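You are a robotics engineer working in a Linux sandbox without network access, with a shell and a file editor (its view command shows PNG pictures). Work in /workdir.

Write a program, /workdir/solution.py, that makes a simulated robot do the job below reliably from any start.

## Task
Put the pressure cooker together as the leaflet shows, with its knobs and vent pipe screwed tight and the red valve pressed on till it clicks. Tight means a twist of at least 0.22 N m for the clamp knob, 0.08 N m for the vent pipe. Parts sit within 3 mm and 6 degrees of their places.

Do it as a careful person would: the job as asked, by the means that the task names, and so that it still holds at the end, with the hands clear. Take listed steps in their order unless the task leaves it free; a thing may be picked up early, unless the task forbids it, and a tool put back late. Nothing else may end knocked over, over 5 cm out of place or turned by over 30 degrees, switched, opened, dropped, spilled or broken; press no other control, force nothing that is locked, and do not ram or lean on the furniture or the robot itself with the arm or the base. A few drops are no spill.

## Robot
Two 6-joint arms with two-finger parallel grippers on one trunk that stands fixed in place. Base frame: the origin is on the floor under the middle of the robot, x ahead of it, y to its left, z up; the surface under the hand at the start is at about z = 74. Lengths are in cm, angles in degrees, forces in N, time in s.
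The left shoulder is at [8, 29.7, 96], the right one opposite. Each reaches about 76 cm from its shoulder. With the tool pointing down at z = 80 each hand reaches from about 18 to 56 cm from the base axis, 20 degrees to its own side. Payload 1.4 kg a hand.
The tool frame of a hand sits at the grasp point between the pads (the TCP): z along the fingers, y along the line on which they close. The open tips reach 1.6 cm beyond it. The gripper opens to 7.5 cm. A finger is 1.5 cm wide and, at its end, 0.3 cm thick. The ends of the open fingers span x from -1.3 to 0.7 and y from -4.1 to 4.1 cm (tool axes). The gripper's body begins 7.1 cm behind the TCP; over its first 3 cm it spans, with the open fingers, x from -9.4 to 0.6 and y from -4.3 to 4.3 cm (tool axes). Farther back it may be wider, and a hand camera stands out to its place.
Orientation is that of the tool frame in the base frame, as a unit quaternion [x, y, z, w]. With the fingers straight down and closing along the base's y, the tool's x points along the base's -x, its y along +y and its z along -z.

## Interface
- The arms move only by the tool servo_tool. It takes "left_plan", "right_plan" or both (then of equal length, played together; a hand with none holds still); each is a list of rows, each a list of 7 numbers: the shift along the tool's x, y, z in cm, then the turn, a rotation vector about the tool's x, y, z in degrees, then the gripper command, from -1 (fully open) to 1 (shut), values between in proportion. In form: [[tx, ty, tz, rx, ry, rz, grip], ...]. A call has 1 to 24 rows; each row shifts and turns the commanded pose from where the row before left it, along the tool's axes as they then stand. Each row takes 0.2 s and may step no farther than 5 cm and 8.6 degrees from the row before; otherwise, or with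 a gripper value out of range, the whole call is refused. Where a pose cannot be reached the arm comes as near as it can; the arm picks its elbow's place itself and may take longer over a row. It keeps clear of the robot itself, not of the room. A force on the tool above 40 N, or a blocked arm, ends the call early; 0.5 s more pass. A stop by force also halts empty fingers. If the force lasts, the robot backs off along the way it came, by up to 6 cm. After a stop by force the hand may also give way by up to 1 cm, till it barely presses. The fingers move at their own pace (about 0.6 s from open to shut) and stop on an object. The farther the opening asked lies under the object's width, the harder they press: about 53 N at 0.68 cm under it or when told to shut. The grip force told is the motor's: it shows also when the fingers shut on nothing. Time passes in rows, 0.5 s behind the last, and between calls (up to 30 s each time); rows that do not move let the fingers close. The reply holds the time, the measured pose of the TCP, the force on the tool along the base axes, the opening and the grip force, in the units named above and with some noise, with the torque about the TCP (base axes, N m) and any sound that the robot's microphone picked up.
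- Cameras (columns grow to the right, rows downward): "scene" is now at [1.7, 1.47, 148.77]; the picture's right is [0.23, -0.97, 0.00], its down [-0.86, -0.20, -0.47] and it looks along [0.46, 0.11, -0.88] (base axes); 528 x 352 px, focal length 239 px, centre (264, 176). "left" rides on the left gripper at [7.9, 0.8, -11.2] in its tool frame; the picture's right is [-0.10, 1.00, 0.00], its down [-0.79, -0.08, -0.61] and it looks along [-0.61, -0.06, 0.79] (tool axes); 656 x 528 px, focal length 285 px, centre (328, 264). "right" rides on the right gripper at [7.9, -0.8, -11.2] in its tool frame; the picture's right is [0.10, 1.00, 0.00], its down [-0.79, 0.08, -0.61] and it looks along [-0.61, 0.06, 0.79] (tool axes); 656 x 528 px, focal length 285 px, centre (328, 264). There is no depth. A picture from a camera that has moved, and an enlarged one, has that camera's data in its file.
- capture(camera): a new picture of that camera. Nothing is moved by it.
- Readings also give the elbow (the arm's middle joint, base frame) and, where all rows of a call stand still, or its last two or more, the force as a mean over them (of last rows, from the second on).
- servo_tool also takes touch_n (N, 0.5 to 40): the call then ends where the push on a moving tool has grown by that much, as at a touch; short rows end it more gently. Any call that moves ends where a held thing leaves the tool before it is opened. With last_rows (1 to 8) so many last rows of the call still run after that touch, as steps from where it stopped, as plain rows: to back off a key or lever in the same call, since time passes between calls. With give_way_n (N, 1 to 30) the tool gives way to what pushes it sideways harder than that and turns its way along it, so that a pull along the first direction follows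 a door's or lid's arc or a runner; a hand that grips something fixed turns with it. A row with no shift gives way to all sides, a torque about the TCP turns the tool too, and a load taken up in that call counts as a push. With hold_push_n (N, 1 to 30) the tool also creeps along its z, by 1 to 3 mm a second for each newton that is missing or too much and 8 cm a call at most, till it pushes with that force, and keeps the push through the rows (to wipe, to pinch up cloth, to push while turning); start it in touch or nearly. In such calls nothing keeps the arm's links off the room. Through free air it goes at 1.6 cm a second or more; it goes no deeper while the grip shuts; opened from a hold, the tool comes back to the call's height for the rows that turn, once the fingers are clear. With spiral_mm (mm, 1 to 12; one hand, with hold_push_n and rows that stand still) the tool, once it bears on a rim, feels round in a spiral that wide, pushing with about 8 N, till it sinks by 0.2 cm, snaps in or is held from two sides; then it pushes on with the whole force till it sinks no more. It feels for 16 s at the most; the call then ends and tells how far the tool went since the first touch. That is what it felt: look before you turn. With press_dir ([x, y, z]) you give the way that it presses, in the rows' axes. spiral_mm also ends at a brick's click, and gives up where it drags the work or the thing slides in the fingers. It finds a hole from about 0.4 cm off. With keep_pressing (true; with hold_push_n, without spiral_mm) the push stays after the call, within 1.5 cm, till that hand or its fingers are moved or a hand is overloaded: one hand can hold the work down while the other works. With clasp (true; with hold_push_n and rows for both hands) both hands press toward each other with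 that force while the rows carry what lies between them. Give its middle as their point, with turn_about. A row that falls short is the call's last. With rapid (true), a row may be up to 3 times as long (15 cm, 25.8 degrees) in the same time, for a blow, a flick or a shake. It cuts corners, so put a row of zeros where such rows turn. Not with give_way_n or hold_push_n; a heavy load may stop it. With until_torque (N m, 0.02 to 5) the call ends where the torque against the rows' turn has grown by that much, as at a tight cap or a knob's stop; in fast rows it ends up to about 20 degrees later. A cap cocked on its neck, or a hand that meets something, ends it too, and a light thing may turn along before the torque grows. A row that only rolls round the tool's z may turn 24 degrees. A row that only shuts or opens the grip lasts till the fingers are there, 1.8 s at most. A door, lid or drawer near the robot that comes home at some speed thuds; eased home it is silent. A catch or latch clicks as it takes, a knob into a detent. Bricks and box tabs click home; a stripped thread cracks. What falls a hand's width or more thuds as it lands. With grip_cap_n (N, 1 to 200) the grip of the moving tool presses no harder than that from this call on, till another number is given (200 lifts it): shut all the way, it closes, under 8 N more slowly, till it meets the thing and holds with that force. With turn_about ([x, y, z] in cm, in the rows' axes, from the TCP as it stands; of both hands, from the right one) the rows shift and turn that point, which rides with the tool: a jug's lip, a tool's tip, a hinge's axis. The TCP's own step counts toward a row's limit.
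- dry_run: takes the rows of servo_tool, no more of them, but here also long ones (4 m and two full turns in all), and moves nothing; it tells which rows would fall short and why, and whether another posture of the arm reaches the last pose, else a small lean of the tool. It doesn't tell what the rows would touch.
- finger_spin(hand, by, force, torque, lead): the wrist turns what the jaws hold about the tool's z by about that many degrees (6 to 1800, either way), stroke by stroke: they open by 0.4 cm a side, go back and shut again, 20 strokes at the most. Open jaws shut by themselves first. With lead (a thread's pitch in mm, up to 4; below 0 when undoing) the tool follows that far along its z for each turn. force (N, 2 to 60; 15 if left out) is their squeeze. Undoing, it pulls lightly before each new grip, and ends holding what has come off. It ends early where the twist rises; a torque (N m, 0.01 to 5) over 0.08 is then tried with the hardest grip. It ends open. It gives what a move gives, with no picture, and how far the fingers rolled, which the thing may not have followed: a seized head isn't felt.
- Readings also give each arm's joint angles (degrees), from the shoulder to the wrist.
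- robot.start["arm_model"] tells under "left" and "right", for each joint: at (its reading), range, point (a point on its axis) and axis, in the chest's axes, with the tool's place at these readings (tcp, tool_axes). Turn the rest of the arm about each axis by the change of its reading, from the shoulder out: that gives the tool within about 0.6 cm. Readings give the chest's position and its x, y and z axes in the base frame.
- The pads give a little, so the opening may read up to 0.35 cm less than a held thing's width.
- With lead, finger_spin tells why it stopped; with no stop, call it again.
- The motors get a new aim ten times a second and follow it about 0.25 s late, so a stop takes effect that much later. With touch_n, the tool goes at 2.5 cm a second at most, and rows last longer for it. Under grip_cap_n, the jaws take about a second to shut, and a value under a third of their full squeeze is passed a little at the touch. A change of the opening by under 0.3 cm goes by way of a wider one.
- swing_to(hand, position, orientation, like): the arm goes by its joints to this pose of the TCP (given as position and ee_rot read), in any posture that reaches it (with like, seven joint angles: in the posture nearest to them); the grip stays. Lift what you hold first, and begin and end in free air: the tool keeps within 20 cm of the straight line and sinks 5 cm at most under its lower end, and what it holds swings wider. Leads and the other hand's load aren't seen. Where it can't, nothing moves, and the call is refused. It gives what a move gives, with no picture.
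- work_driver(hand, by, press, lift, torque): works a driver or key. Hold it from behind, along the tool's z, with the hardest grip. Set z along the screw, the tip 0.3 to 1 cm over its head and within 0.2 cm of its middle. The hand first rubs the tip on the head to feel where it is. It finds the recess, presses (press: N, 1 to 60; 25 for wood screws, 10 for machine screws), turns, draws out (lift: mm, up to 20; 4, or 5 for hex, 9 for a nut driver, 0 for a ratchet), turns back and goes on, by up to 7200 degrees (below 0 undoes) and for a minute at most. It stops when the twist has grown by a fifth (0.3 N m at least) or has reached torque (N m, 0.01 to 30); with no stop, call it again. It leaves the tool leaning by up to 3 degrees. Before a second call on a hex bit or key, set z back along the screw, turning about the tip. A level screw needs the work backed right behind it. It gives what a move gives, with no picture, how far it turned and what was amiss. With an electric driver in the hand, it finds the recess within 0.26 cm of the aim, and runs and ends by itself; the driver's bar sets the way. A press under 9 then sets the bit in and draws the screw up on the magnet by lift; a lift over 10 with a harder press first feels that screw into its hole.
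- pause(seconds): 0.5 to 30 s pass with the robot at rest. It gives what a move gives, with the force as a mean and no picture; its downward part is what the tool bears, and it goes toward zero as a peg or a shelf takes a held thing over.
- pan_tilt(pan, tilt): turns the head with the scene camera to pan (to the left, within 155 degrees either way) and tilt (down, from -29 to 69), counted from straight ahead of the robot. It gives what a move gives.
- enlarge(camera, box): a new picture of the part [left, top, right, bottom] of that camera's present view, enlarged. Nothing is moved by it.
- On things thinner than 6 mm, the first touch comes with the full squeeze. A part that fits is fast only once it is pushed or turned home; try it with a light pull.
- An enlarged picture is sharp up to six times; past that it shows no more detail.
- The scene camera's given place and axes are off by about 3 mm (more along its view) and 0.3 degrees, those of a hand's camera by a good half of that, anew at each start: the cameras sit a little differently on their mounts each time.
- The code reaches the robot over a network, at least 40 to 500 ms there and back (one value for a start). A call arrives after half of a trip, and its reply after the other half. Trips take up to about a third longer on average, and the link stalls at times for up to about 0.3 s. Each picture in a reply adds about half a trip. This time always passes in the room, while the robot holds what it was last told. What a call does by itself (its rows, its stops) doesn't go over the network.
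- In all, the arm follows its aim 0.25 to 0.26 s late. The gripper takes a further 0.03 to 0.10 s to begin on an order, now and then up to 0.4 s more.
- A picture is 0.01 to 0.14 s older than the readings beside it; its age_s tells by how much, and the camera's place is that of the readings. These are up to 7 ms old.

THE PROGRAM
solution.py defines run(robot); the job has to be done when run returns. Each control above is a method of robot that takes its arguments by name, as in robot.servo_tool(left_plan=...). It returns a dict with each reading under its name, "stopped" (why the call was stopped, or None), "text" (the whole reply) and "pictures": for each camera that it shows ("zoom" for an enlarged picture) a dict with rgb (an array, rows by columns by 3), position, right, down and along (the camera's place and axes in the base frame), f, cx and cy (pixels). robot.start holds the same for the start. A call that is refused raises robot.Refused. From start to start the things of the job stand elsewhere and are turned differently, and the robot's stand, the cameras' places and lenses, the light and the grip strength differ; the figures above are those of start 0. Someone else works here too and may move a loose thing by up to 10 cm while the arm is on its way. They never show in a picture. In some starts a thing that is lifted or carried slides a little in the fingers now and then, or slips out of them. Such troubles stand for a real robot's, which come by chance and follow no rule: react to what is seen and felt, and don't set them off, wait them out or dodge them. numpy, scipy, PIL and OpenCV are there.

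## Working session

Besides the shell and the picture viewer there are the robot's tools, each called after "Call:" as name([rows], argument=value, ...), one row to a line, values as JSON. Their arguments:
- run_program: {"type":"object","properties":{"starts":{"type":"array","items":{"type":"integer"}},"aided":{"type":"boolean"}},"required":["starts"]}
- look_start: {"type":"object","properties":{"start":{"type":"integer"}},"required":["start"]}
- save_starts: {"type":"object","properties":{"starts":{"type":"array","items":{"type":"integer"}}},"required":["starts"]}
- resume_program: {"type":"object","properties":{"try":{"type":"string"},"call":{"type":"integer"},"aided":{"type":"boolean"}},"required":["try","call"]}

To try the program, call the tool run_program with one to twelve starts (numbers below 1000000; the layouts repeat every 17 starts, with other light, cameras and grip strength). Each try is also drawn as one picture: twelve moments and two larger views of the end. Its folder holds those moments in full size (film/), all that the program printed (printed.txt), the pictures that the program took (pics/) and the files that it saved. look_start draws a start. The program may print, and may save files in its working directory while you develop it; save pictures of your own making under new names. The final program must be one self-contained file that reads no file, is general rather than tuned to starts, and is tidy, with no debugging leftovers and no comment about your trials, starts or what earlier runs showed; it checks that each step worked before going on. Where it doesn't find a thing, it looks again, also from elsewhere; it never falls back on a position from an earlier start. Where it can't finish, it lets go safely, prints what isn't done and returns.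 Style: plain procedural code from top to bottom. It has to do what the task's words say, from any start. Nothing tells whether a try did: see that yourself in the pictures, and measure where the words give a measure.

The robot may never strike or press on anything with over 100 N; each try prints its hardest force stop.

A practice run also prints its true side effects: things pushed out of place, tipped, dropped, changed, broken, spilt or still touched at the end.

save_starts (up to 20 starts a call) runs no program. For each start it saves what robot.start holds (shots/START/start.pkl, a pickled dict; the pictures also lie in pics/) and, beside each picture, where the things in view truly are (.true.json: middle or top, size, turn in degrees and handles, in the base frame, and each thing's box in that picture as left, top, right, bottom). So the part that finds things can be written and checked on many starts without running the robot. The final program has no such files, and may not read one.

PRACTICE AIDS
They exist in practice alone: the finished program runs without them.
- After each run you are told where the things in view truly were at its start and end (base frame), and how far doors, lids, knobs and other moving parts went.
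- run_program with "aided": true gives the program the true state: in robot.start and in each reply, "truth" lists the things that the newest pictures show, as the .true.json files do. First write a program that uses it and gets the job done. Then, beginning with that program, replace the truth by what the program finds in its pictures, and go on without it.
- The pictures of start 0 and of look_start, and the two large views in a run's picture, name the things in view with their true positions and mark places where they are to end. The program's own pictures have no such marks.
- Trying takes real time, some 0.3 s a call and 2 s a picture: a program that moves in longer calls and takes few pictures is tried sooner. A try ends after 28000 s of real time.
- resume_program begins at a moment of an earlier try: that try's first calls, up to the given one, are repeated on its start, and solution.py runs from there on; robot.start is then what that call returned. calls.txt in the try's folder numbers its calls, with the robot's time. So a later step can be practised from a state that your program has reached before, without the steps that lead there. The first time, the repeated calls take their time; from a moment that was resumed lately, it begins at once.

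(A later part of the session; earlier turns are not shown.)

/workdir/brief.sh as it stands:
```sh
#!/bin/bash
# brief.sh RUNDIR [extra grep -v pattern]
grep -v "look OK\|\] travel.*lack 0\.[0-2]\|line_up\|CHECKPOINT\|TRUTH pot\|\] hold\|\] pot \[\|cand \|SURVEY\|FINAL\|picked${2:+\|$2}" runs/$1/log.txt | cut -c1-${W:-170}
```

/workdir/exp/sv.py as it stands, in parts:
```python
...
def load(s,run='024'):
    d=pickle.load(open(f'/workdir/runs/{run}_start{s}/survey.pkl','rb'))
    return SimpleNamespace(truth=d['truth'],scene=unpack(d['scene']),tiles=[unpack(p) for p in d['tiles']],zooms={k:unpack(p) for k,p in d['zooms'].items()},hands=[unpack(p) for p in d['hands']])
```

Call:
run_program(starts=[349,355,347,354,356,340,344,346,352,351,350,353], aided=true)

```text
start 349: the program ran to its end; ended at 1315 s after 854 calls; force stops 0; side effects: none; picture: runs/032_start349/film.png
truly, at the start (base frame, cm): pressure cooker pot middle [55.0, 1.6, 81.5], turned -90.0 degrees; steamer basket middle [44.0, -20.4, 79.1], turned -90.0 degrees; sealing ring middle [60.5, -32.4, 76.4], turned -90.0 degrees; pressure cooker lid middle [59.5, 30.1, 77.9], turned -90.0 degrees; pressure weight middle [37.6, 13.2, 76.6], turned 57.0 degrees; clamp knob middle [34.8, 27.4, 75.5], turned -12.0 degrees; clamp knob middle [42.5, 30.6, 76.5], turned -90.0 degrees; vent pipe middle [39.5, 45.0, 76.0], turned 77.0 degrees; safety valve middle [33.8, -3.8, 75.0], turned -147.0 degrees; draining board middle [53.0, -0.4, 75.0], turned -90.0 degrees
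truly, at the end (base frame, cm): pressure cooker pot middle [48.0, 6.2, 81.5], turned -103.0 degrees; sealing ring middle [48.0, 6.2, 85.1], turned -97.0 degrees; pressure cooker lid middle [48.0, 6.3, 87.6], turned -104.0 degrees; pressure weight middle [52.2, 5.3, 91.1], turned 57.0 degrees; clamp knob middle [50.4, 16.3, 87.3], turned -111.0 degrees; clamp knob middle [45.6, -3.9, 87.3], turned 118.0 degrees; vent pipe middle [52.3, 5.2, 89.3], turned -41.0 degrees; safety valve middle [43.7, 7.3, 88.3], turned -131.0 degrees; serving tray middle [2.1, 82.1, 75.0], turned 0.0 degrees
The cooker is assembled.

start 355: the program ran to its end; ended at 1222 s after 739 calls; force stops 0; side effects: none; picture: runs/032_start355/film.png
truly, at the start (base frame, cm): pressure cooker pot middle [51.5, 5.1, 81.5], turned -90.0 degrees; steamer basket middle [40.5, -16.9, 79.1], turned -90.0 degrees; sealing ring middle [57.0, -28.9, 76.4], turned -90.0 degrees; pressure cooker lid middle [56.0, 33.6, 77.9], turned -90.0 degrees; pressure weight middle [34.7, 19.2, 76.6], turned -180.0 degrees; clamp knob middle [33.8, 48.6, 75.4], turned -44.0 degrees; clamp knob middle [31.3, 29.3, 75.5], turned -87.0 degrees; vent pipe middle [43.8, 49.1, 76.0], turned -51.0 degrees; safety valve middle [30.3, -4.2, 75.0], turned -30.0 degrees; draining board middle [49.5, 3.1, 75.0], turned -90.0 degrees
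truly, at the end (base frame, cm): pressure cooker pot middle [49.3, 6.6, 81.5], turned -93.0 degrees; sealing ring middle [49.4, 6.6, 85.1], turned -123.0 degrees; pressure cooker lid middle [49.3, 6.7, 87.6], turned -94.0 degrees; pressure weight middle [53.7, 6.5, 91.1], turned 177.0 degrees; clamp knob middle [48.7, -3.7, 87.3], turned 65.0 degrees; clamp knob middle [49.9, 17.0, 87.3], turned -175.0 degrees; vent pipe middle [53.7, 6.4, 89.3], turned -141.0 degrees; safety valve middle [44.9, 7.0, 88.3], turned 3.0 degrees; serving tray middle [-1.4, 85.6, 75.0], turned 0.0 degrees
The cooker is assembled.

start 347: the program ran to its end; ended at 1708 s after 934 calls; force stops 0; side effects: cooker basket on the floor; picture: runs/032_start347/film.png
truly, at the start (base frame, cm): pressure cooker pot middle [62.1, -5.5, 81.5], turned -90.0 degrees; steamer basket middle [47.7, -27.5, 79.1], turned -137.0 degrees; sealing ring middle [67.6, -39.5, 76.4], turned -90.0 degrees; pressure cooker lid middle [66.6, 23.0, 77.9], turned -90.0 degrees; pressure weight middle [41.1, -18.2, 75.4], turned -125.0 degrees; clamp knob middle [46.6, 16.8, 76.5], turned -85.0 degrees; clamp knob middle [53.1, 37.7, 75.5], turned -142.0 degrees; vent pipe middle [50.4, 10.3, 77.2], turned -159.0 degrees; safety valve middle [43.6, 34.7, 76.1], turned 90.0 degrees; draining board middle [60.1, -7.5, 75.0], turned -90.0 degrees
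truly, at the end (base frame, cm): pressure cooker pot middle [57.0, -0.1, 8.6], turned -120.0 degrees; pressure cooker lid middle [62.1, -3.4, 9.3], turned -120.0 degrees; pressure weight middle [41.1, -18.2, 75.4], turned -125.0 degrees; clamp knob middle [57.0, -11.5, 5.4], turned 34.0 degrees; vent pipe middle [49.2, 32.4, 77.2], turned -135.0 degrees; safety valve middle [43.6, 34.8, 76.1], turned 90.0 degrees; serving tray middle [9.2, 75.0, 75.0], turned 0.0 degrees
Trying again: the ring does not go on.
Trying again: the knob is not to be seen in its place.
Trying again: the knob is not to be seen in its place.
Trying again: the right knob or the pot is not where it should be.
Trying again: the right knob or the pot is not where it should be.
Trying again: the right knob or the pot is not where it should be.
Stopped: the pot is nowhere to be seen. Not done: right knob tried again, vent pipe put on, vent pipe tightened, valve pressed on, weight put on.

start 354: the program ran to its end; ended at 1714 s after 951 calls; force stops 0; side effects: none; picture: runs/032_start354/film.png
truly, at the start (base frame, cm): pressure cooker pot middle [62.1, 1.6, 81.5], turned -90.0 degrees; steamer basket middle [47.4, -22.8, 79.1], turned 42.0 degrees; sealing ring middle [67.6, -32.4, 76.4], turned -90.0 degrees; pressure cooker lid middle [66.6, 30.1, 77.9], turned -90.0 degrees; pressure weight middle [43.4, 23.1, 76.6], turned -53.0 degrees; clamp knob middle [43.1, 38.5, 76.5], turned 64.0 degrees; clamp knob middle [49.0, 18.7, 76.5], turned 77.0 degrees; vent pipe middle [52.4, 45.6, 76.0], turned -58.0 degrees; safety valve middle [45.2, 13.6, 76.1], turned 0.0 degrees; draining board middle [60.1, -0.4, 75.0], turned -90.0 degrees
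truly, at the end (base frame, cm): pressure cooker pot middle [52.5, 4.2, 81.5], turned -100.0 degrees; sealing ring middle [52.4, 4.2, 85.1], turned -56.0 degrees; pressure cooker lid middle [52.5, 4.2, 87.6], turned -100.0 degrees; pressure weight middle [56.8, 3.4, 91.1], turned -70.0 degrees; clamp knob middle [54.4, 14.4, 87.3], turned -21.0 degrees; clamp knob middle [50.7, -6.0, 87.3], turned -54.0 degrees; vent pipe middle [56.8, 3.4, 89.3], turned -151.0 degrees; safety valve middle [48.2, 5.0, 88.4], turned 6.0 degrees; serving tray middle [9.2, 82.1, 75.0], turned 0.0 degrees
Trying again: the knob is not where it was.
The cooker is assembled.

start 356: the program ran to its end; ended at 1187 s after 808 calls; force stops 0; side effects: none; picture: runs/032_start356/film.png
truly, at the start (base frame, cm): pressure cooker pot middle [62.1, 1.6, 81.5], turned -90.0 degrees; steamer basket middle [47.0, -20.1, 79.1], turned 124.0 degrees; sealing ring middle [67.6, -32.4, 76.4], turned -90.0 degrees; pressure cooker lid middle [66.6, 30.1, 77.9], turned -90.0 degrees; pressure weight middle [44.3, 20.6, 76.6], turned 98.0 degrees; clamp knob middle [45.8, 38.2, 76.5], turned -112.0 degrees; clamp knob middle [49.6, 30.6, 76.5], turned -90.0 degrees; vent pipe middle [41.6, 16.1, 76.0], turned -104.0 degrees; safety valve middle [40.7, 24.2, 75.0], turned 63.0 degrees; draining board middle [60.1, -0.4, 75.0], turned -90.0 degrees
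truly, at the end (base frame, cm): pressure cooker pot middle [52.8, 4.9, 81.5], turned -104.0 degrees; sealing ring middle [52.9, 4.8, 85.1], turned -53.0 degrees; pressure cooker lid middle [52.8, 4.8, 87.6], turned -104.0 degrees; pressure weight middle [57.1, 3.8, 91.1], turned 85.0 degrees; clamp knob middle [50.3, -5.2, 87.3], turned 80.0 degrees; clamp knob middle [55.3, 15.0, 87.3], turned -172.0 degrees; vent pipe middle [57.1, 3.8, 89.3], turned -122.0 degrees; safety valve middle [48.6, 5.9, 88.3], turned 59.0 degrees; serving tray middle [9.2, 82.1, 75.0], turned 0.0 degrees
The cooker is assembled.

start 340: the program ran to its end; ended at 1180 s after 783 calls; force stops 0; side effects: none; picture: runs/032_start340/film.png
truly, at the start (base frame, cm): pressure cooker pot middle [51.5, 5.1, 81.5], turned -90.0 degrees; steamer basket middle [40.5, -16.9, 79.1], turned -90.0 degrees; sealing ring middle [57.0, -28.9, 76.4], turned -90.0 degrees; pressure cooker lid middle [63.6, 38.0, 77.9], turned -141.0 degrees; pressure weight middle [43.5, 49.9, 75.4], turned 179.0 degrees; clamp knob middle [40.0, 34.2, 76.5], turned 130.0 degrees; clamp knob middle [34.2, 27.3, 76.5], turned -5.0 degrees; vent pipe middle [31.2, 34.6, 76.0], turned -17.0 degrees; safety valve middle [44.4, 38.3, 76.1], turned 61.0 degrees; draining board middle [49.5, 3.1, 75.0], turned -90.0 degrees
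truly, at the end (base frame, cm): pressure cooker pot middle [48.4, 6.4, 81.5], turned -104.0 degrees; sealing ring middle [48.3, 6.3, 85.1], turned -119.0 degrees; pressure cooker lid middle [48.4, 6.2, 87.6], turned -104.0 degrees; pressure weight middle [52.7, 5.2, 91.1], turned -23.0 degrees; clamp knob middle [45.9, -3.7, 87.3], turned -23.0 degrees; clamp knob middle [50.9, 16.5, 87.3], turned -101.0 degrees; vent pipe middle [52.7, 5.2, 89.3], turned -66.0 degrees; safety valve middle [44.1, 7.3, 88.2], turned 18.0 degrees; serving tray middle [-1.4, 85.6, 75.0], turned 0.0 degrees
The cooker is assembled.

start 344: the program ran to its end; ended at 1208 s after 769 calls; force stops 0; side effects: none; picture: runs/032_start344/film.png
truly, at the start (base frame, cm): pressure cooker pot middle [51.5, 5.1, 81.5], turned -90.0 degrees; steamer basket middle [40.5, -16.9, 79.1], turned -90.0 degrees; sealing ring middle [57.0, -28.9, 76.4], turned -90.0 degrees; pressure cooker lid middle [56.0, 33.6, 77.9], turned -90.0 degrees; pressure weight middle [30.7, 20.6, 75.4], turned -55.0 degrees; clamp knob middle [35.8, 43.3, 76.5], turned -54.0 degrees; clamp knob middle [33.3, 37.7, 76.5], turned -52.0 degrees; vent pipe middle [31.0, 30.3, 76.0], turned -118.0 degrees; safety valve middle [30.1, 1.2, 75.0], turned -110.0 degrees; draining board middle [49.5, 3.1, 75.0], turned -90.0 degrees
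truly, at the end (base frame, cm): pressure cooker pot middle [47.9, 7.4, 81.5], turned -104.0 degrees; pressure cooker lid middle [47.9, 7.4, 87.6], turned -105.0 degrees; pressure weight middle [52.1, 6.3, 91.1], turned -62.0 degrees; clamp knob middle [45.4, -2.7, 87.3], turned 130.0 degrees; clamp knob middle [50.4, 17.5, 87.3], turned -170.0 degrees; vent pipe middle [52.1, 6.3, 89.3], turned -112.0 degrees; safety valve middle [43.6, 8.5, 88.3], turned -73.0 degrees; serving tray middle [-1.4, 85.6, 75.0], turned 0.0 degrees
Trying again: the vent is not where it was.
The cooker is assembled.

start 346: the program ran to its end; ended at 1499 s after 934 calls; force stops 0; side effects: none; picture: runs/032_start346/film.png
truly, at the start (base frame, cm): pressure cooker pot middle [48.0, 8.6, 81.5], turned -90.0 degrees; steamer basket middle [37.0, -13.4, 79.1], turned -90.0 degrees; sealing ring middle [53.5, -25.4, 76.4], turned -90.0 degrees; pressure cooker lid middle [52.5, 37.1, 77.9], turned -90.0 degrees; pressure weight middle [27.5, 15.1, 75.4], turned 175.0 degrees; clamp knob middle [31.3, 45.5, 76.5], turned 147.0 degrees; clamp knob middle [27.6, 34.7, 75.6], turned 125.0 degrees; vent pipe middle [27.4, 26.1, 76.0], turned -28.0 degrees; safety valve middle [33.1, 32.4, 76.1], turned 123.0 degrees; draining board middle [46.0, 6.6, 75.0], turned -90.0 degrees
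truly, at the end (base frame, cm): pressure cooker pot middle [49.1, 10.0, 81.5], turned -98.0 degrees; pressure cooker lid middle [49.0, 10.0, 87.6], turned -99.0 degrees; pressure weight middle [53.3, 9.4, 91.1], turned 79.0 degrees; clamp knob middle [47.6, -0.3, 87.3], turned -52.0 degrees; clamp knob middle [50.6, 20.3, 87.3], turned -37.0 degrees; vent pipe middle [53.4, 9.4, 89.3], turned -25.0 degrees; safety valve middle [44.7, 10.7, 88.3], turned 107.0 degrees
Trying again: the hand does not get to the weight.
Trying again: the hand does not get to the weight.
Trying again: the hand does not get to the weight.
The cooker is assembled.

start 352: the program ran to its end; ended at 1325 s after 918 calls; force stops 0; side effects: none; picture: runs/032_start352/film.png
truly, at the start (base frame, cm): pressure cooker pot middle [56.1, 8.4, 81.5], turned -90.0 degrees; steamer basket middle [45.0, -13.6, 79.1], turned -90.0 degrees; sealing ring middle [61.4, -25.7, 76.4], turned -90.0 degrees; pressure cooker lid middle [59.0, 48.3, 77.9], turned -47.0 degrees; pressure weight middle [33.8, 32.4, 75.4], turned -92.0 degrees; clamp knob middle [45.8, 34.4, 76.5], turned -63.0 degrees; clamp knob middle [47.9, 40.1, 76.5], turned -148.0 degrees; vent pipe middle [34.1, 42.2, 75.1], turned 77.0 degrees; safety valve middle [41.7, 18.0, 76.1], turned -90.0 degrees; draining board middle [54.1, 6.4, 75.0], turned -90.0 degrees
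truly, at the end (base frame, cm): pressure cooker pot middle [47.0, 10.0, 81.5], turned -99.0 degrees; sealing ring middle [46.9, 9.9, 85.1], turned -101.0 degrees; pressure cooker lid middle [47.0, 10.0, 87.6], turned -99.0 degrees; pressure weight middle [51.3, 9.2, 91.1], turned -21.0 degrees; clamp knob middle [48.6, 20.2, 87.3], turned 127.0 degrees; clamp knob middle [45.4, -0.3, 87.3], turned 27.0 degrees; vent pipe middle [51.4, 9.3, 89.3], turned -134.0 degrees; safety valve middle [42.7, 10.7, 88.1], turned -121.0 degrees
The cooker is assembled.

start 351: the program ran to its end; ended at 1292 s after 773 calls; force stops 0; side effects: none; picture: runs/032_start351/film.png
truly, at the start (base frame, cm): pressure cooker pot middle [48.0, 8.6, 81.5], turned -90.0 degrees; steamer basket middle [37.0, -13.4, 79.1], turned -90.0 degrees; sealing ring middle [53.5, -25.4, 76.4], turned -90.0 degrees; pressure cooker lid middle [52.5, 37.1, 77.9], turned -90.0 degrees; pressure weight middle [29.3, 25.7, 76.6], turned -44.0 degrees; clamp knob middle [34.0, 57.7, 75.3], turned 145.0 degrees; clamp knob middle [40.4, 53.7, 75.3], turned -130.0 degrees; vent pipe middle [27.5, 14.4, 76.0], turned -44.0 degrees; safety valve middle [27.7, 45.4, 75.0], turned 166.0 degrees; draining board middle [46.0, 6.6, 75.0], turned -90.0 degrees
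truly, at the end (base frame, cm): pressure cooker pot middle [47.9, 8.2, 81.5], turned -101.0 degrees; sealing ring middle [47.9, 8.2, 85.1], turned -123.0 degrees; pressure cooker lid middle [47.9, 8.3, 87.6], turned -101.0 degrees; pressure weight middle [52.2, 7.5, 91.1], turned -16.0 degrees; clamp knob middle [45.9, -2.1, 87.3], turned 70.0 degrees; clamp knob middle [49.8, 18.4, 87.3], turned 100.0 degrees; vent pipe middle [52.2, 7.4, 89.3], turned -57.0 degrees; safety valve middle [43.6, 9.1, 88.3], turned 149.0 degrees
The cooker is assembled.

start 350: the program ran to its end; ended at 1179 s after 740 calls; force stops 0; side effects: none; picture: runs/032_start350/film.png
truly, at the start (base frame, cm): pressure cooker pot middle [55.0, 1.6, 81.5], turned -90.0 degrees; steamer basket middle [44.0, -20.4, 79.1], turned -90.0 degrees; sealing ring middle [60.5, -32.4, 76.4], turned -90.0 degrees; pressure cooker lid middle [59.5, 30.1, 77.9], turned -90.0 degrees; pressure weight middle [33.3, 33.0, 75.4], turned -92.0 degrees; clamp knob middle [46.6, 45.0, 75.6], turned 74.0 degrees; clamp knob middle [40.8, 21.7, 76.5], turned 73.0 degrees; vent pipe middle [34.4, 23.0, 76.0], turned -50.0 degrees; safety valve middle [33.9, -10.8, 75.0], turned -8.0 degrees; draining board middle [53.0, -0.4, 75.0], turned -90.0 degrees
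truly, at the end (base frame, cm): pressure cooker pot middle [47.1, 4.4, 81.5], turned -101.0 degrees; sealing ring middle [47.2, 4.4, 85.1], turned -78.0 degrees; pressure cooker lid middle [47.3, 4.4, 87.6], turned -101.0 degrees; pressure weight middle [51.5, 3.6, 91.1], turned 166.0 degrees; clamp knob middle [49.1, 14.6, 87.3], turned 167.0 degrees; clamp knob middle [45.2, -5.8, 87.3], turned -80.0 degrees; vent pipe middle [51.6, 3.6, 89.3], turned -60.0 degrees; safety valve middle [42.9, 5.3, 88.3], turned 11.0 degrees; serving tray middle [2.1, 82.1, 75.0], turned 0.0 degrees
Trying again: the weight is not where it was.
The cooker is assembled.

start 353: the program ran to its end; ended at 1641 s after 823 calls; force stops 0; side effects: none; picture: runs/032_start353/film.png
truly, at the start (base frame, cm): pressure cooker pot middle [58.6, 5.1, 81.5], turned -90.0 degrees; steamer basket middle [47.6, -16.9, 79.1], turned -90.0 degrees; sealing ring middle [64.1, -28.9, 76.4], turned -90.0 degrees; pressure cooker lid middle [68.3, 34.9, 77.9], turned -40.0 degrees; pressure weight middle [41.1, 28.8, 76.6], turned -62.0 degrees; clamp knob middle [41.4, 18.5, 76.5], turned 129.0 degrees; clamp knob middle [44.3, 43.1, 76.5], turned 149.0 degrees; vent pipe middle [48.6, 46.5, 77.2], turned 135.0 degrees; safety valve middle [38.3, 14.8, 75.0], turned -49.0 degrees; draining board middle [56.6, 3.1, 75.0], turned -90.0 degrees
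truly, at the end (base frame, cm): pressure cooker pot middle [49.6, 7.6, 81.5], turned -105.0 degrees; sealing ring middle [49.6, 7.5, 85.1], turned -69.0 degrees; pressure cooker lid middle [49.6, 7.6, 87.6], turned -105.0 degrees; pressure weight middle [53.7, 6.4, 91.1], turned -90.0 degrees; clamp knob middle [46.9, -2.4, 87.3], turned -23.0 degrees; clamp knob middle [52.3, 17.6, 87.3], turned 37.0 degrees; vent pipe middle [53.8, 6.4, 89.3], turned 73.0 degrees; safety valve middle [45.3, 8.7, 88.1], turned 6.0 degrees; serving tray middle [5.6, 85.6, 75.0], turned 0.0 degrees
Trying again: the basket is not where it was.
Trying again: the fingers met something by the valve.
The cooker is assembled.
```

```bash
cd /workdir && cp solution.py old/solution_032.py; W=185 ./brief.sh 032_start347 "TRUTH\|creep" | awk '$2+0>=60' | head -120
```

```text
[54 82s] set_aside vent left 0.99 from tilt 3 to [49.16 32.61 75.2 ] tilt 0 yaw 23 tool [ -2.76 -12.91 -22.35] [  0. -10.   0.]
[75 123s] call 4 [48.83 32.62 77.3 ] F [ 1.1 -0.4  2. ] T [ 0.02  0.04 -0.01] gap 2.25 stopped in row 4 (left hand): the force on the tool changed by as much as w 
[102 171s] plan basket right 0.84 0.84 lean 40.0 yaw 0 to 32 best there 0.84
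[140 230s] lowered basket [0.11 0.14 0.09] [ 0.1 -0.2 -0.8]
[144 233s] mounted basket True [ 0.08 -0.1   0.59] True
[144 233s] DONE basket put in
[151 245s] plan ring right 0.83 0.25 lean 40.0 yaw -15 to 33 best there 0.26
[176 287s] call 3 [56.4  -4.27 86.69] F [-1.2 -0.4 -0.5] T [-0.01 -0.04 -0.04] gap 0.78 stopped in row 3 (right hand): the force on the tool changed by as much as  
[177 288s] call 2 [56.62 -4.15 86.67] F [ 0.5  0.2 -0.5] T [-0.02 -0.1   0.01] gap 0.78 stopped in row 2 (right hand): the force on the tool changed by as much as  
[177 288s] lowered ring [0.5  0.79 1.36] [ 0.5  0.2 -0.5]
[187 298s] call 3 [56.37 -4.13 86.66] F [-1.2 -1.2  0.2] T [ 0.01 -0.03  0.04] gap 0.78 stopped in row 3 (right hand): the force on the tool changed by as much as  
[188 299s] lowered ring [0.38 0.66 1.08] [-0.7 -0.9  2.9]
[196 308s] call 3 [56.35 -4.17 86.72] F [-0.5 -0.2  0.1] T [-0.02 -0.02 -0.02] gap 0.78 stopped in row 3 (right hand): the force on the tool changed by as much as  
[197 310s] call 2 [56.64 -4.   86.67] F [-1.2 -0.5 -0.3] T [-0.05 -0.03  0.02] gap 0.78 stopped in row 2 (right hand): the force on the tool changed by as much as  
[197 310s] lowered ring [0.57 0.76 1.69] [-1.2 -0.5 -0.3]
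[205 318s] call 3 [56.4  -4.17 86.73] F [-0.5  0.3 -0.9] T [-0.03 -0.05  0.01] gap 0.78 stopped in row 3 (right hand): the force on the tool changed by as much as  
[206 320s] call 2 [56.51 -4.02 86.7 ] F [-0.2 -0.5  0. ] T [ 0.02 -0.15 -0.01] gap 0.78 stopped in row 2 (right hand): the force on the tool changed by as much as  
[206 320s] lowered ring [0.43 0.79 1.03] [-0.2 -0.5  0. ]
[209 321s] Trying again: the ring does not go on
[215 338s] call 19 [ 13.84 -55.19 103.51] F [-0.1 -0.5 -0.4] T [ 0.01  0.01 -0.01] gap 1.77  [' out of reach,ow 19 (row 19: joint 4 at its end (1 is at the shoulder); short by 1.0 cm an
[219 339s] plan ring right 0.83 0.25 lean 35.0 yaw -30 to 33 best there 0.26
[226 353s] call 2 [ 63.21 -46.44  77.76] F [-3.5  0.2  7.5] T [-0.04  0.07  0.02] gap 2.19  
[227 354s] call 1 [ 63.24 -46.43  77.67] F [-6.2  2.3  9.5] T [-0.06  0.05 -0.08] gap 2.19  
[228 355s] call 1 [ 63.24 -46.44  77.64] F [-6.1  2.2  9.6] T [-0.11  0.09 -0.08] gap 2.19  
[229 356s] call 1 [ 63.24 -46.45  77.63] F [-4.8  1.3 10.6] T [-0.08  0.14 -0.04] gap 2.19  
[231 357s] call 1 [ 63.22 -46.66  77.67] F [-9.1  4.2 14.2] T [-0.17  0.17 -0.11] gap 2.19  
[232 358s] call 1 [ 63.69 -46.81  77.67] F [-4.2  1.7  9.6] T [ 0.03  0.2  -0.01] gap 0.69  
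[244 375s] lowered ring [0.14 0.36 0.32] [ 0.2  0.6 -0.8]
[248 378s] mounted ring True [ 0.09 -0.1   0.51] True
[248 378s] DONE ring laid in
[256 392s] plan lid left 0.87 0.84 lean 35.0 yaw -7 to -12 best there 0.9
[286 431s] lowered lid [0.06 0.04 0.14] [ 0.  -0.5 -3.5]
[290 434s] mounted lid True [ 0.12 -0.04  0.17] True
[290 434s] DONE lid put on
[297 445s] plan left knob left 0.93 0.49 lean 25.0 yaw -7 to -80 best there 0.49
[323 480s] lowered left knob [0.08 0.63 0.16] [0.  0.9 0.4]
[328 483s] mounted left knob True [0.01 0.74 0.62] True
[328 483s] DONE left knob put on
[334 493s] plan right knob left 0.76 0.45 lean 40.0 yaw 92 to -65 best there 0.45
[379 547s] lowered right knob [0.09 0.62 0.39] [-0.1  0.8  6.7]
[384 550s] mounted right knob True [0.03 0.83 0.44] True
[384 550s] DONE right knob put on
[391 562s] come_over knob left 15.0 60.0 -105.0
[465 737s] DONE left knob run down
[471 746s] come_over knob right 25.0 97.5 -37.5
[473 755s] call 24 [50.16 -9.41 90.49] F [-2.6 -6.7  6.1] T [0.12 0.03 0.01] gap 4.44  
[474 755s] look FAIL 12 hand [ 0.09 -0.3  -0.01] [ 0.12 -0.74 -0.1 ] board:0.86/134 pot:0.65/138(1.62) lid:0.62/257(1.62) knob:0.77/46(1.64) knob:0.36/45(1.45) vent:0.77/23 pot (52.1, 4
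[491 784s] call 17 [49.33 -4.91 88.6 ] F [ 4.2  2.4 10.2] T [-0.35  0.37  0.05] gap 3.5  
[509 818s] call 17 [50.17 -5.46 88.79] F [1.  2.8 7.5] T [-0.29  0.44  0.04] gap 3.5  
[518 836s] call 17 [50.23 -5.41 88.57] F [-1.7 -1.   8.5] T [-0.2   0.14  0.08] gap 3.4  
[527 853s] call 17 [50.19 -5.54 88.53] F [3.  2.6 6.8] T [-0.1   0.33  0.07] gap 3.5  
[536 869s] call 17 [50.18 -5.44 88.61] F [3.6 0.6 6.5] T [-0.22  0.57  0.04] gap 3.43  
[545 886s] call 17 [50.13 -5.45 88.38] F [2.  1.5 7.7] T [-0.06  0.13  0.08] gap 3.47  
[581 954s] call 17 [50.12 -5.65 88.27] F [3.9 1.8 6.8] T [-0.04  0.23  0.04] gap 3.47  
[590 970s] call 17 [50.37 -5.81 88.33] F [3.  2.  6.8] T [-0.25  0.49  0.05] gap 3.47  
[635 1051s] call 17 [50.48 -6.23 88.3 ] F [-3.2 -1.2  0.8] T [ 0.16 -0.12 -0.06] gap 3.5 stopped in row 3 (right hand): the torque grew by the amount asked; the com 
[649 1072s] DONE right knob tightened
[652 1079s] call 24 [ 22.98 -55.45 104.07] F [ 1.8 -1.1  1.2] T [0.01 0.01 0.02] gap 4.51  [' out of reach,ow 20 (row 20: joint 4 at its end (1 is at the shoulder); short by 0.9 cm and 
[656 1081s] come_over knob left 30.0 45.0 -75.0
[694 1167s] call 16 [56.97 13.93 88.56] F [-1.1 -0.3 -1.7] T [ 0.02  0.07 -0.07] gap 3.4 stopped in row 9 (left hand): the torque grew by the amount asked; the comm 
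[704 1181s] DONE left knob tightened
[710 1189s] come_over knob right 20.0 105.0 -37.5
[712 1201s] call 24 [47.79 -6.55 89.44] F [ 0.3 -5.  10.9] T [0.29 0.11 0.05] gap 4.46  
[713 1201s] look FAIL 12 hand [ 0.07 -0.11 -0.06] [-0.08 -0.49 -0.16] board:0.83/134 pot:0.37/146(0.68) lid:0.34/195(0.68) knob:0.48/51(0.90) vent:0.75/26 valve:0.76/24 pot (53.18, 4.88
[715 1201s] look FAIL 12 hand [ 0.1  -0.16  0.05] [-0.09 -0.26 -0.1 ] board:0.86/152 pot:0.56/363(2.22) lid:0.52/397(2.22) knob:0.38/160(1.68) vent:0.77/26 valve:0.67/24 pot (53.61, 6.4
[715 1201s] Trying again: the knob is not to be seen in its place
[716 1218s] call 1 [47.76 -6.51 89.4 ] F [ 0.  -3.9  9.8] T [0.21 0.1  0.03] gap 4.46  
[723 1233s] come_over knob right 30.0 112.5 -37.5
[726 1244s] call 1 [47.   -3.55 89.  ] F [-0.2 -4.7  6.8] T [0.14 0.05 0.06] gap 4.46  
[727 1244s] look FAIL 12 hand [ 0.06 -0.34 -0.32] [ 0.26 -0.96  0.06] board:0.85/120 pot:0.44/148(0.96) lid:0.41/161(0.96) knob:0.37/53(0.83) vent:0.78/24 valve:0.78/22 pot (53.73, 7.3,
[729 1244s] look FAIL 12 hand [ 0.14 -0.37  0.06] [-0.01 -0.18  0.05] board:0.85/135 pot:0.52/424(1.96) lid:0.40/425(1.97) knob:0.39/163(1.99) vent:0.80/24 valve:0.73/23 pot (54.06, 8.2
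[729 1244s] Trying again: the knob is not to be seen in its place
[730 1260s] call 1 [46.98 -3.47 88.99] F [-1.3 -5.3  6.9] T [0.16 0.06 0.03] gap 4.49  
[739 1281s] plan right knob left 0.91 0.45 lean 25.0 yaw -34 to 16 best there 0.45
[757 1310s] call 2 [45.35  0.94 90.36] F [ -3.    3.  -14.1] T [-0.8   0.47  0.01] gap 3.43  
[760 1315s] call 7 [47.56 -0.67 91.75] F [ -1.7   3.  -16.3] T [-1.17 -0.19 -0.13] gap 3.5  
[763 1315s] look FAIL 12 hand [-0.15 -0.01  0.1 ] [-0.06  0.11  0.15] board:0.48/244 pot:0.24/397(0.35) lid:0.20/712(0.34) knob:0.00/87(0.50) knob:0.80/225(0.19) vent:0.00/11 pot (53.89
[766 1315s] look FAIL 12 hand [ 0.01 -0.05 -0.01] [-0.01 -0.36  0.  ] board:0.48/237 pot:0.26/379(1.56) lid:0.21/783(1.55) knob:0.12/43(3.43) knob:0.85/223(0.29) vent:0.00/11 pot (52.61
[766 1315s] Trying again: the right knob or the pot is not where it should be
[767 1336s] call 2 [47.55 -0.36 93.58] F [ -3.    3.1 -15.7] T [-0.96 -0.3  -0.03] gap 3.56  
[769 1340s] call 9 [45.37  3.54 90.71] F [-1.8  0.5 -5.9] T [-0.11 -0.15  0.27] gap 3.45 stopped in row 2 (left hand): the force on the tool changed by as much as w 
[778 1349s] plan right knob left 0.92 0.49 lean 15.0 yaw -38 to 31 best there 0.49
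[794 1393s] call 2 [43.6   2.47 90.46] F [ -1.4   1.1 -14.6] T [-0.67  0.5  -0.01] gap 3.5  
[797 1398s] call 9 [46.28  1.98 91.98] F [  0.4  -0.3 -13.2] T [-0.95 -0.42 -0.07] gap 3.61  
[800 1398s] look FAIL 12 hand [-0.06 -0.18 -0.11] [-0.41 -0.47 -0.16] board:0.48/296 pot:0.19/474(0.30) lid:0.24/767(0.30) knob:0.62/223(0.35) vent:0.13/30 valve:0.82/30 pot (51.21, 10.
[803 1398s] look FAIL 12 hand [-0.06 -0.22 -0.08] [-0.31 -0.36 -0.08] board:0.48/294 pot:0.20/474(0.40) lid:0.24/763(0.40) knob:0.78/225(0.50) vent:0.10/31 valve:0.82/29 pot (51.27, 10.
[803 1398s] Trying again: the right knob or the pot is not where it should be
[804 1423s] call 2 [46.32  1.88 93.64] F [ -2.6   2.8 -17.6] T [-1.14 -0.41 -0.01] gap 3.68  
[806 1428s] call 9 [42.65  5.24 90.41] F [-3.7  2.  -8.2] T [-0.07 -0.06  0.35] gap 3.5 stopped in row 3 (left hand): the force on the tool changed by as much as w 
[814 1436s] plan right knob left 0.94 0.53 lean 15.0 yaw -39 to 54 best there 0.53
[832 1482s] call 2 [41.06  4.45 90.35] F [ -2.5   2.2 -16.3] T [-0.99  0.67 -0.05] gap 3.5  
[835 1492s] call 12 [44.04  3.58 91.84] F [ -1.4   1.9 -15.6] T [-0.96 -0.73  0.  ] gap 3.68  
[838 1492s] look FAIL 12 hand [ 0.11 -0.16  0.03] [-0.1  -0.13  0.13] board:0.68/185 pot:0.20/574 lid:0.18/859 knob:0.00/14 knob:0.54/231(0.47) valve:0.44/27 pot (48.5, 12.9, -35.3)
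[841 1492s] look FAIL 12 hand [-0.02 -0.01  0.02] [0.14 0.05 0.1 ] board:0.75/171 pot:0.24/542(1.37) lid:0.21/814(1.37) knob:0.82/230(0.56) valve:0.75/9 pot (47.17, 13.49, -22.0)
[841 1492s] Trying again: the right knob or the pot is not where it should be
[842 1514s] call 2 [43.77  4.19 94.39] F [ 0.3 -1.4 -0.4] T [ 0.03 -0.01  0.01] gap 0.0 stopped in row 2 (left hand): the held thing left the tool; the commanded p ['heard: thud, thud']
[843 1518s] call 12 [42.15  4.82 90.57] F [ 0.9 -0.9  0.3] T [-0.01  0.02  0.02] gap 0.0  ['heard: thud']
[859 1548s] look FAIL 12 hand [-0.36  0.11  0.09] [ 0.05 -0.5  -0.13] board:0.86/180 lid:0.06/309 knob:0.00/38 vent:0.85/11 weight:0.84/32 pot
[868 1568s] look FAIL 12 hand [-0.27  0.09  0.01] [ 0.22 -0.03 -0.02] board:0.86/124 lid:0.00/130 knob:0.00/42 vent:0.87/28 valve:0.79/33 pot
[878 1587s] look FAIL 12 hand [-0.1   0.24  0.01] [ 0.17 -0.06 -0.01] board:0.85/120 lid:0.04/258 knob:0.00/39 weight:0.84/34 pot
[887 1603s] look FAIL 12 hand [-0.22  0.09  0.02] [-0.18 -0.28 -0.24] board:0.87/200 lid:0.00/309 knob:0.00/44 vent:0.81/38 valve:0.86/15 weight:0.84/31 pot
[897 1628s] look FAIL 12 hand [ 0.   -0.13 -0.06] [0.31 0.16 0.42] board:0.86/142 lid:0.04/178 knob:0.00/20 valve:0.78/10 weight:0.79/65 pot
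[917 1671s] look FAIL 12 hand [-0.09  0.2   0.16] [0.19 0.   0.22] board:0.86/118 lid:0.07/169 knob:0.00/6 pot
[923 1683s] look FAIL 12 hand [-0.25  0.02  0.04] [ 0.04 -0.1   0.33] board:0.85/149 lid:0.06/181 vent:0.69/12 valve:0.78/17 pot
```

View /workdir/runs/032_start347/film.png

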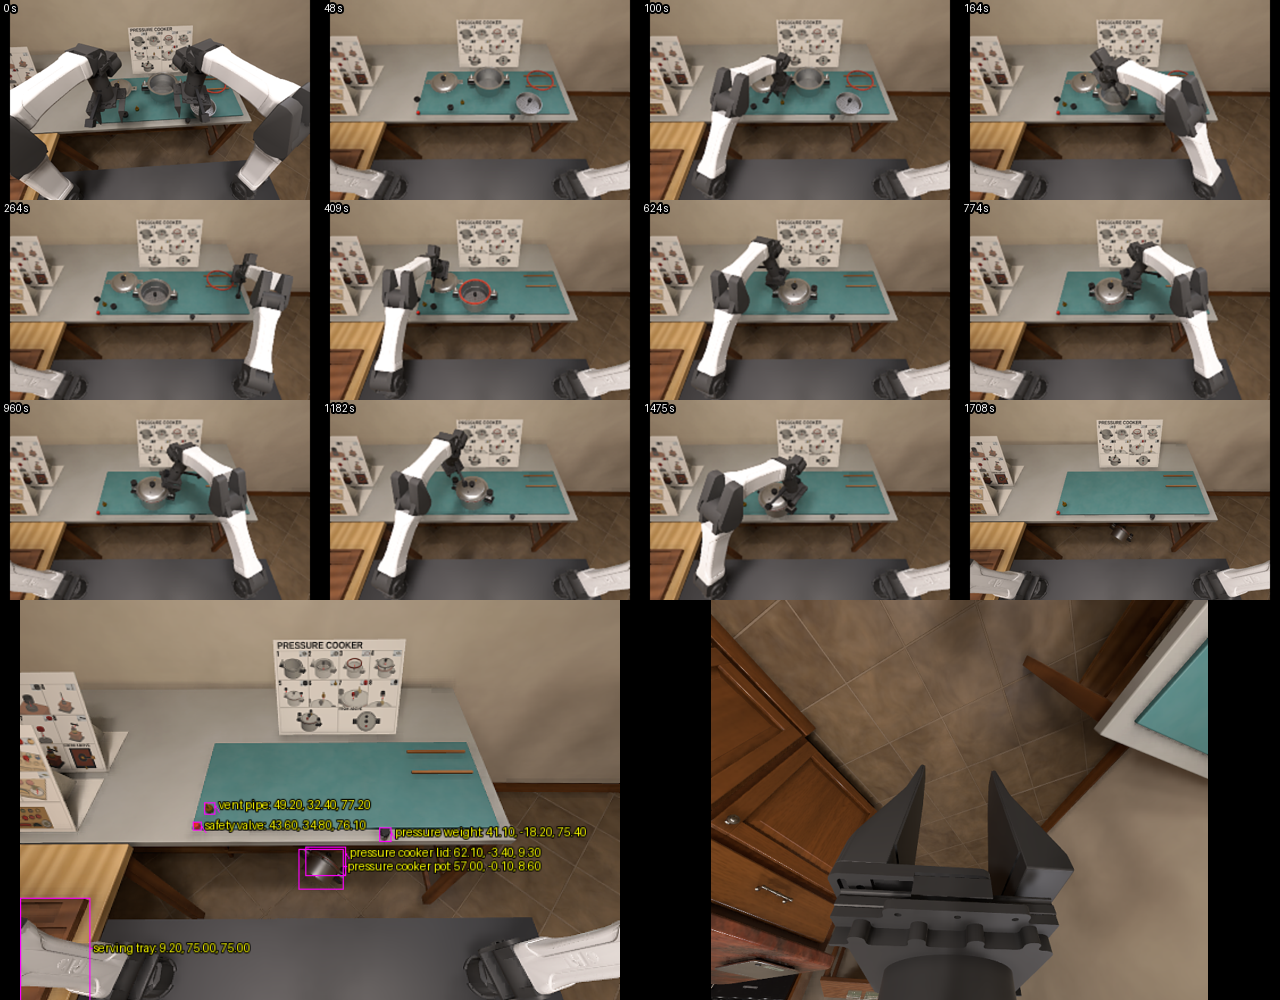

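```bash
cd /workdir && awk '($2+0>=744 && $2+0<=760) || ($2+0>=1185 && $2+0<=1282)' runs/032_start347/log.txt | cut -c1-230 | head -50; python3 - <<'EOF'
import pickle,numpy as np
for n in (0,7,14):
    s=pickle.load(open(f'shots/{n}/start.pkl','rb')); m=s['arm_model']['right']; print(n,s['chest position'],s['chest axes'],m['at'],m['point'][:2],m['tcp'])
EOF
```

```text
[471 746s] SURVEY board:60.2,-7.4,75.2 pot:51.9,2.8,75.3y-5 vent pipe:49.0,32.5,75.2 valve:43.5,34.9,75.2 weight:41.2,-18.1,74.0
[471 746s] === CHECKPOINT 471
[471 746s] come_over knob right 25.0 97.5 -37.5
[472 749s] travel [50.61 -7.73 93.35] via 0 lack 0.0
[473 755s] call 24 [50.16 -9.41 90.49] F [-2.6 -6.7  6.1] T [0.12 0.03 0.01] gap 4.44  
[474 755s] look FAIL 12 hand [ 0.09 -0.3  -0.01] [ 0.12 -0.74 -0.1 ] board:0.86/134 pot:0.65/138(1.62) lid:0.62/257(1.62) knob:0.77/46(1.64) knob:0.36/45(1.45) vent:0.77/23 pot (52.1, 4.41, -6.0)
[476 755s] look OK 6 hand [ 0.19 -0.04  0.2 ] [-0.12 -0.24 -0.13] board:0.85/181 pot:0.78/294(2.25) lid:0.72/475(2.25) knob:0.80/44(2.27) knob:0.81/160(2.34) vent:0.81/22 pot (52.22, 5.02, -6.0)
[710 1189s] SURVEY board:60.2,-7.4,75.2 pot:53.4,4.2,75.3y-25 vent pipe:49.0,32.5,75.2 valve:43.5,34.9,75.2 weight:41.2,-18.1,74.0
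[710 1189s] === CHECKPOINT 710
[710 1189s] come_over knob right 20.0 105.0 -37.5
[711 1195s] travel [48.69 -5.39 92.53] via 0 lack 0.0
[712 1201s] call 24 [47.79 -6.55 89.44] F [ 0.3 -5.  10.9] T [0.29 0.11 0.05] gap 4.46  
[713 1201s] look FAIL 12 hand [ 0.07 -0.11 -0.06] [-0.08 -0.49 -0.16] board:0.83/134 pot:0.37/146(0.68) lid:0.34/195(0.68) knob:0.48/51(0.90) vent:0.75/26 valve:0.76/24 pot (53.18, 4.88, -26.6)
[715 1201s] look FAIL 12 hand [ 0.1  -0.16  0.05] [-0.09 -0.26 -0.1 ] board:0.86/152 pot:0.56/363(2.22) lid:0.52/397(2.22) knob:0.38/160(1.68) vent:0.77/26 valve:0.67/24 pot (53.61, 6.44, -26.7)
[715 1201s] Trying again: the knob is not to be seen in its place
[716 1218s] call 1 [47.76 -6.51 89.4 ] F [ 0.  -3.9  9.8] T [0.21 0.1  0.03] gap 4.46  
[717 1220s] travel [ 11.99 -55.01 100.98] via 0 lack 0.0
[722 1225s] travel [ 11.99 -55.01 100.98] via 0 lack 0.0
[723 1233s] SURVEY board:60.2,-7.4,75.2 pot:53.7,6.3,75.2y-34 vent pipe:49.0,32.5,75.2 valve:43.5,34.9,75.2 weight:41.2,-18.1,74.0
[723 1233s] === CHECKPOINT 723
[723 1233s] come_over knob right 30.0 112.5 -37.5
[724 1237s] travel [47.55 -2.57 92.44] via 0 lack 0.0
[726 1244s] call 1 [47.   -3.55 89.  ] F [-0.2 -4.7  6.8] T [0.14 0.05 0.06] gap 4.46  
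[727 1244s] look FAIL 12 hand [ 0.06 -0.34 -0.32] [ 0.26 -0.96  0.06] board:0.85/120 pot:0.44/148(0.96) lid:0.41/161(0.96) knob:0.37/53(0.83) vent:0.78/24 valve:0.78/22 pot (53.73, 7.3, -32.9)
[729 1244s] look FAIL 12 hand [ 0.14 -0.37  0.06] [-0.01 -0.18  0.05] board:0.85/135 pot:0.52/424(1.96) lid:0.40/425(1.97) knob:0.39/163(1.99) vent:0.80/24 valve:0.73/23 pot (54.06, 8.27, -28.4)
[729 1244s] Trying again: the knob is not to be seen in its place
[730 1260s] call 1 [46.98 -3.47 88.99] F [-1.3 -5.3  6.9] T [0.16 0.06 0.03] gap 4.49  
[731 1262s] travel [ 11.99 -55.01 100.98] via 0 lack 0.0
[738 1268s] cand [56.36 -0.19] knob 30 0.81/83 tilt 3 margin 14 | weight 8 0.54/88 tilt 81 margin 1
[738 1268s] travel [ 11.99 -55.01 100.98] via 0 lack 0.0
[739 1281s] SURVEY board:60.2,-7.4,75.2 pot:54.2,8.4,75.2y-44 right knob:45.6,0.8,87.7/3 vent pipe:49.0,32.5,75.2 valve:43.5,34.9,75.2 weight:41.2,-18.1,74.0
[739 1281s] === CHECKPOINT 739
[739 1281s] plan right knob left 0.91 0.45 lean 25.0 yaw -34 to 16 best there 0.45
0 [-0.0, -0.01, 95.99] [[1.0, 0.0, 0.0], [0.0, 1.0, 0.0], [0.0, 0.0, 1.0]] [0.02, 27.04, 0.0, 92.83, 59.77, 89.69, -0.27] [[6.0, -30.0, -4.09], [8.0, -30.0, 0.0]] [39.99, -29.92, -7.54]
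7 [-0.01, 0.01, 96.0] [[1.0, 0.0, 0.0], [0.0, 1.0, 0.0], [0.0, 0.0, 1.0]] [-32.49, 4.27, 0.0, 93.18, 82.15, 90.44, -32.18] [[6.0, -30.0, -4.09], [7.69, -31.07, 0.0]] [26.16, -45.77, 5.06]
14 [0.0, 0.0, 96.01] [[1.0, 0.0, 0.0], [0.0, 1.0, 0.0], [0.0, 0.0, 1.0]] [40.37, 9.75, 0.0, 86.69, 83.23, 89.67, 40.17] [[6.0, -30.0, -4.09], [7.52, -28.7, 0.0]] [25.63, -9.46, 5.2]
```

```bash
cd /workdir && cat > exp/droop.py <<'EOF'
import sys,glob,pickle,re; sys.path.insert(0,'/workdir')
import numpy as np; np.set_printoptions(precision=1,suppress=True,linewidth=170)
class U(pickle.Unpickler):
    def find_class(s,m,n):
        try: return super().find_class(m,n)
        except Exception: return type(n,(),{})
for d in sys.argv[1:]:
    print(d)
    for f in sorted(glob.glob(f'runs/{d}/cp_*.pkl'),key=lambda f:int(re.findall(r'cp_(\d+)',f)[0])):
        n,s=U(open(f,'rb')).load()
        print('  ',n,*[f"{a.side} {a.droop[:3]} {np.degrees(a.droop[3:])}" for a in s['arms'].values()],s['todo'][0])
EOF
python3 exp/droop.py 032_start347 032_start349; grep -h "commanded" runs/0[01]*/printed.txt | grep -o "the commanded pose.*" | cut -c1-150 | sort | uniq -c | sort -rn | head -5
```

```text
032_start347
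   25 left [0.  0.  0.2] [0.1 0.  0.1] right [-0.1  0.1 -0. ] [ 0.1 -0.  -0.2] basket put in
   54 left [ 0.1 -0.   0.2] [ 0. -0. -0.] right [-0.1  0.1 -0. ] [ 0.1 -0.  -0.2] basket put in
   83 left [ 0.1 -0.   0.2] [0.  0.2 0.1] right [-0.1  0.1 -0. ] [ 0.1 -0.  -0.2] basket put in
   102 left [ 0.1 -0.   0.2] [0.  0.2 0.1] right [ 0.  -0.1  0. ] [ 0.2 -0.  -0.2] basket put in
   151 left [ 0.1 -0.   0.2] [0.  0.2 0.1] right [-0.   0.1  0. ] [ 0.1 -0.  -0.2] ring laid in
   219 left [ 0.1 -0.   0.2] [0.  0.2 0.1] right [ 1.4  0.6 -0.6] [ 1.8 -2.8 -0.2] ring laid in
   256 left [ 0.1 -0.   0.2] [0.  0.2 0.1] right [ 1.3  0.8 -0.5] [ 1.8 -2.9 -0.1] lid put on
   297 left [ 0.1 -0.1  0.2] [-0.1  0.2  0.1] right [ 1.3  0.8 -0.5] [ 1.8 -2.9 -0.1] left knob put on
   334 left [ 0.1 -0.1  0.1] [0.  0.5 0.1] right [ 1.3  0.8 -0.5] [ 1.8 -2.9 -0.1] right knob put on
   391 left [ 0.  -0.1  0.4] [-0.1  0.5  0.3] right [ 1.3  0.8 -0.5] [ 1.8 -2.9 -0.1] left knob run down
   471 left [-0.2  0.2  0.1] [0.2 0.6 0.4] right [ 1.3  0.8 -0.5] [ 1.8 -2.9 -0.1] right knob tightened
   656 left [-0.2  0.2  0.1] [0.2 0.6 0.4] right [1.7 1.1 2.7] [ 1.8 -3.3 -0.4] left knob tightened
   710 left [0.3 0.2 0.1] [ 0.4 -0.1 -0.9] right [1.7 1.1 2.7] [ 1.8 -3.3 -0.4] right knob tried again
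   723 left [0.3 0.2 0.1] [ 0.4 -0.1 -0.9] right [1.8 1.3 2.8] [ 1.7 -3.3 -0.3] right knob tried again
   739 left [0.3 0.2 0.1] [ 0.4 -0.1 -0.9] right [1.8 1.  2.8] [ 2.  -3.1 -0.1] right knob tried again
   778 left [ 1.4  0.9 -0.1] [-0.1 -0.8 -1.6] right [1.8 1.  2.8] [ 2.  -3.1 -0.1] right knob tried again
   814 left [ 2.1  1.2 -0.7] [-1.  -1.4 -2.5] right [1.8 1.  2.8] [ 2.  -3.1 -0.1] right knob tried again
032_start349
   25 left [ 0.  -0.1  0. ] [-0.2  0.3  0. ] right [-0.1  0.1  0. ] [ 0.3  0.  -0.3] basket put in
   51 left [-0. -0.  0.] [-0.1 -0.1 -0.3] right [-0.1  0.1  0. ] [ 0.3  0.  -0.3] basket put in
   69 left [-0.1 -0.1 -0. ] [-0.3  0.  -0.1] right [-0.1  0.1  0. ] [ 0.3  0.  -0.3] basket put in
   133 left [-0.1 -0.1 -0. ] [-0.3  0.  -0.1] right [ 0. -0. -0.] [ 0.4  0.2 -0.6] basket put in
   164 left [-0.2 -0.2 -0.1] [-0.2 -0.  -0. ] right [ 0. -0. -0.] [ 0.4  0.2 -0.6] ring laid in
   203 left [-0.2 -0.2 -0.1] [-0.2 -0.  -0. ] right [ 0.1  0.  -0. ] [ 0.3 -0.1 -0.2] lid put on
   239 left [-0.2 -0.1 -0.1] [-0.2 -0.2  0. ] right [ 0.1  0.  -0. ] [ 0.3 -0.1 -0.2] left knob put on
   275 left [-0.2 -0.1 -0.1] [-0.4  0.   0.1] right [ 0.1  0.  -0. ] [ 0.3 -0.1 -0.2] right knob put on
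   345 left [-0.3 -0.2 -0.4] [-0.5 -0.1  0.3] right [ 0.1  0.  -0. ] [ 0.3 -0.1 -0.2] left knob run down
   413 left [-0.2 -0.1 -0.4] [-0.5 -0.   0.1] right [ 0.1  0.  -0. ] [ 0.3 -0.1 -0.2] right knob tightened
   532 left [-0.2 -0.1 -0.4] [-0.5 -0.   0.1] right [-0.2  0.1 -1. ] [ 0.5  0.2 -0.6] left knob tightened
   574 left [-0.   0.2 -0.6] [-0.6 -0.2 -0.7] right [-0.2  0.1 -1. ] [ 0.5  0.2 -0.6] right knob tried again
   601 left [-0.   0.2 -0.6] [-0.6 -0.2 -0.7] right [-0.4 -0.2 -1.1] [-0.2  1.  -1. ] vent pipe put on
   649 left [-0.1  0.3 -0.6] [-0.6  0.2 -0.2] right [-0.4 -0.2 -1.1] [-0.2  1.  -1. ] vent pipe tightened
   747 left [-0.3  0.2 -0.3] [-0.4  0.3 -0.4] right [-0.4 -0.2 -1.1] [-0.2  1.  -1. ] valve pressed on
   797 left [-0.2  0.1 -0.3] [-0.5  0.3 -0.6] right [-0.4 -0.2 -1.1] [-0.2  1.  -1. ] weight put on
      3 the commanded pose now lies on the row's line, as far along as the tool got ["stopped in row 7 (left hand): the force on the tool changed by as much a
      3 the commanded pose now lies on the row's line, as far along as the tool got ["stopped in row 4 (left hand): the force on the tool changed by as much a
      1 the commanded pose now lies on the row's line, as far along as the tool got ["stopped in row 9 (left hand): the force on the tool changed by as much a
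      1 the commanded pose now lies on the row's line, as far along as the tool got ["stopped in row 6 (left hand): the force on the tool changed by as much a
      1 the commanded pose now lies on the row's line, as far along as the tool got ["stopped in row 3 (right hand): the force on the tool changed by as much 
```

```bash
cd /workdir && grep -h -o "stopped in row[^\"]*" runs/0[012]*/printed.txt | sed 's/row [0-9]* ([a-z]* hand)//; s/[0-9.]\+/N/g' | cut -c1-330 | awk '{ if (length($0)>110) print }' | sort | uniq -c | sort -rn | head -12; grep -h -o "out of reach[^\"]*" runs/0[012]*/printed.txt | sed 's/[0-9.]\+/N/g' | cut -c1-300 | sort | uniq -c | sort -rn | head -5
```

```text
     16 stopped in : the force on the tool changed by as much as was asked; the commanded pose now lies on the row's line, as far along as the tool got [
     16 stopped in : the force on the tool changed by as much as was asked; the commanded pose now lies on the row's line, as far along as the tool got
      3 stopped in : the torque grew by the amount asked; the commanded pose is now the measured one ['stopped in row N (left hand): the torque grew by the amount asked; the commanded pose is now the measured one']
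      1 stopped in : the torque grew by the amount asked; the commanded pose is now the measured one [N N N] [-N  N -N]
      1 stopped in : the torque grew by the amount asked; the commanded pose is now the measured one [N  N N ] [-N  N -N]
      1 stopped in : the torque grew by the amount asked; the commanded pose is now the measured one [-N  N -N] [-N -N -N]
      1 stopped in : the torque grew by the amount asked; the commanded pose is now the measured one ['stopped in row N (right hand): the torque grew by the amount asked; the commanded pose is now the measured one']
      1 stopped in : the held thing left the tool; the commanded pose is now the measured one ['stopped in row N (right hand): the held thing left the tool; the commanded pose is now the measured one']
     48 out of reach, approached as far as the arm can: row N (row N: the arm would mee']
     12 out of reach, approached as far as the arm can: row N (row N: joint N at its end (N is at the shoulder); short by N cm and N degrees)']
      6 out of reach, approached as far as the arm can: row N (row N: joint N at its end']
```

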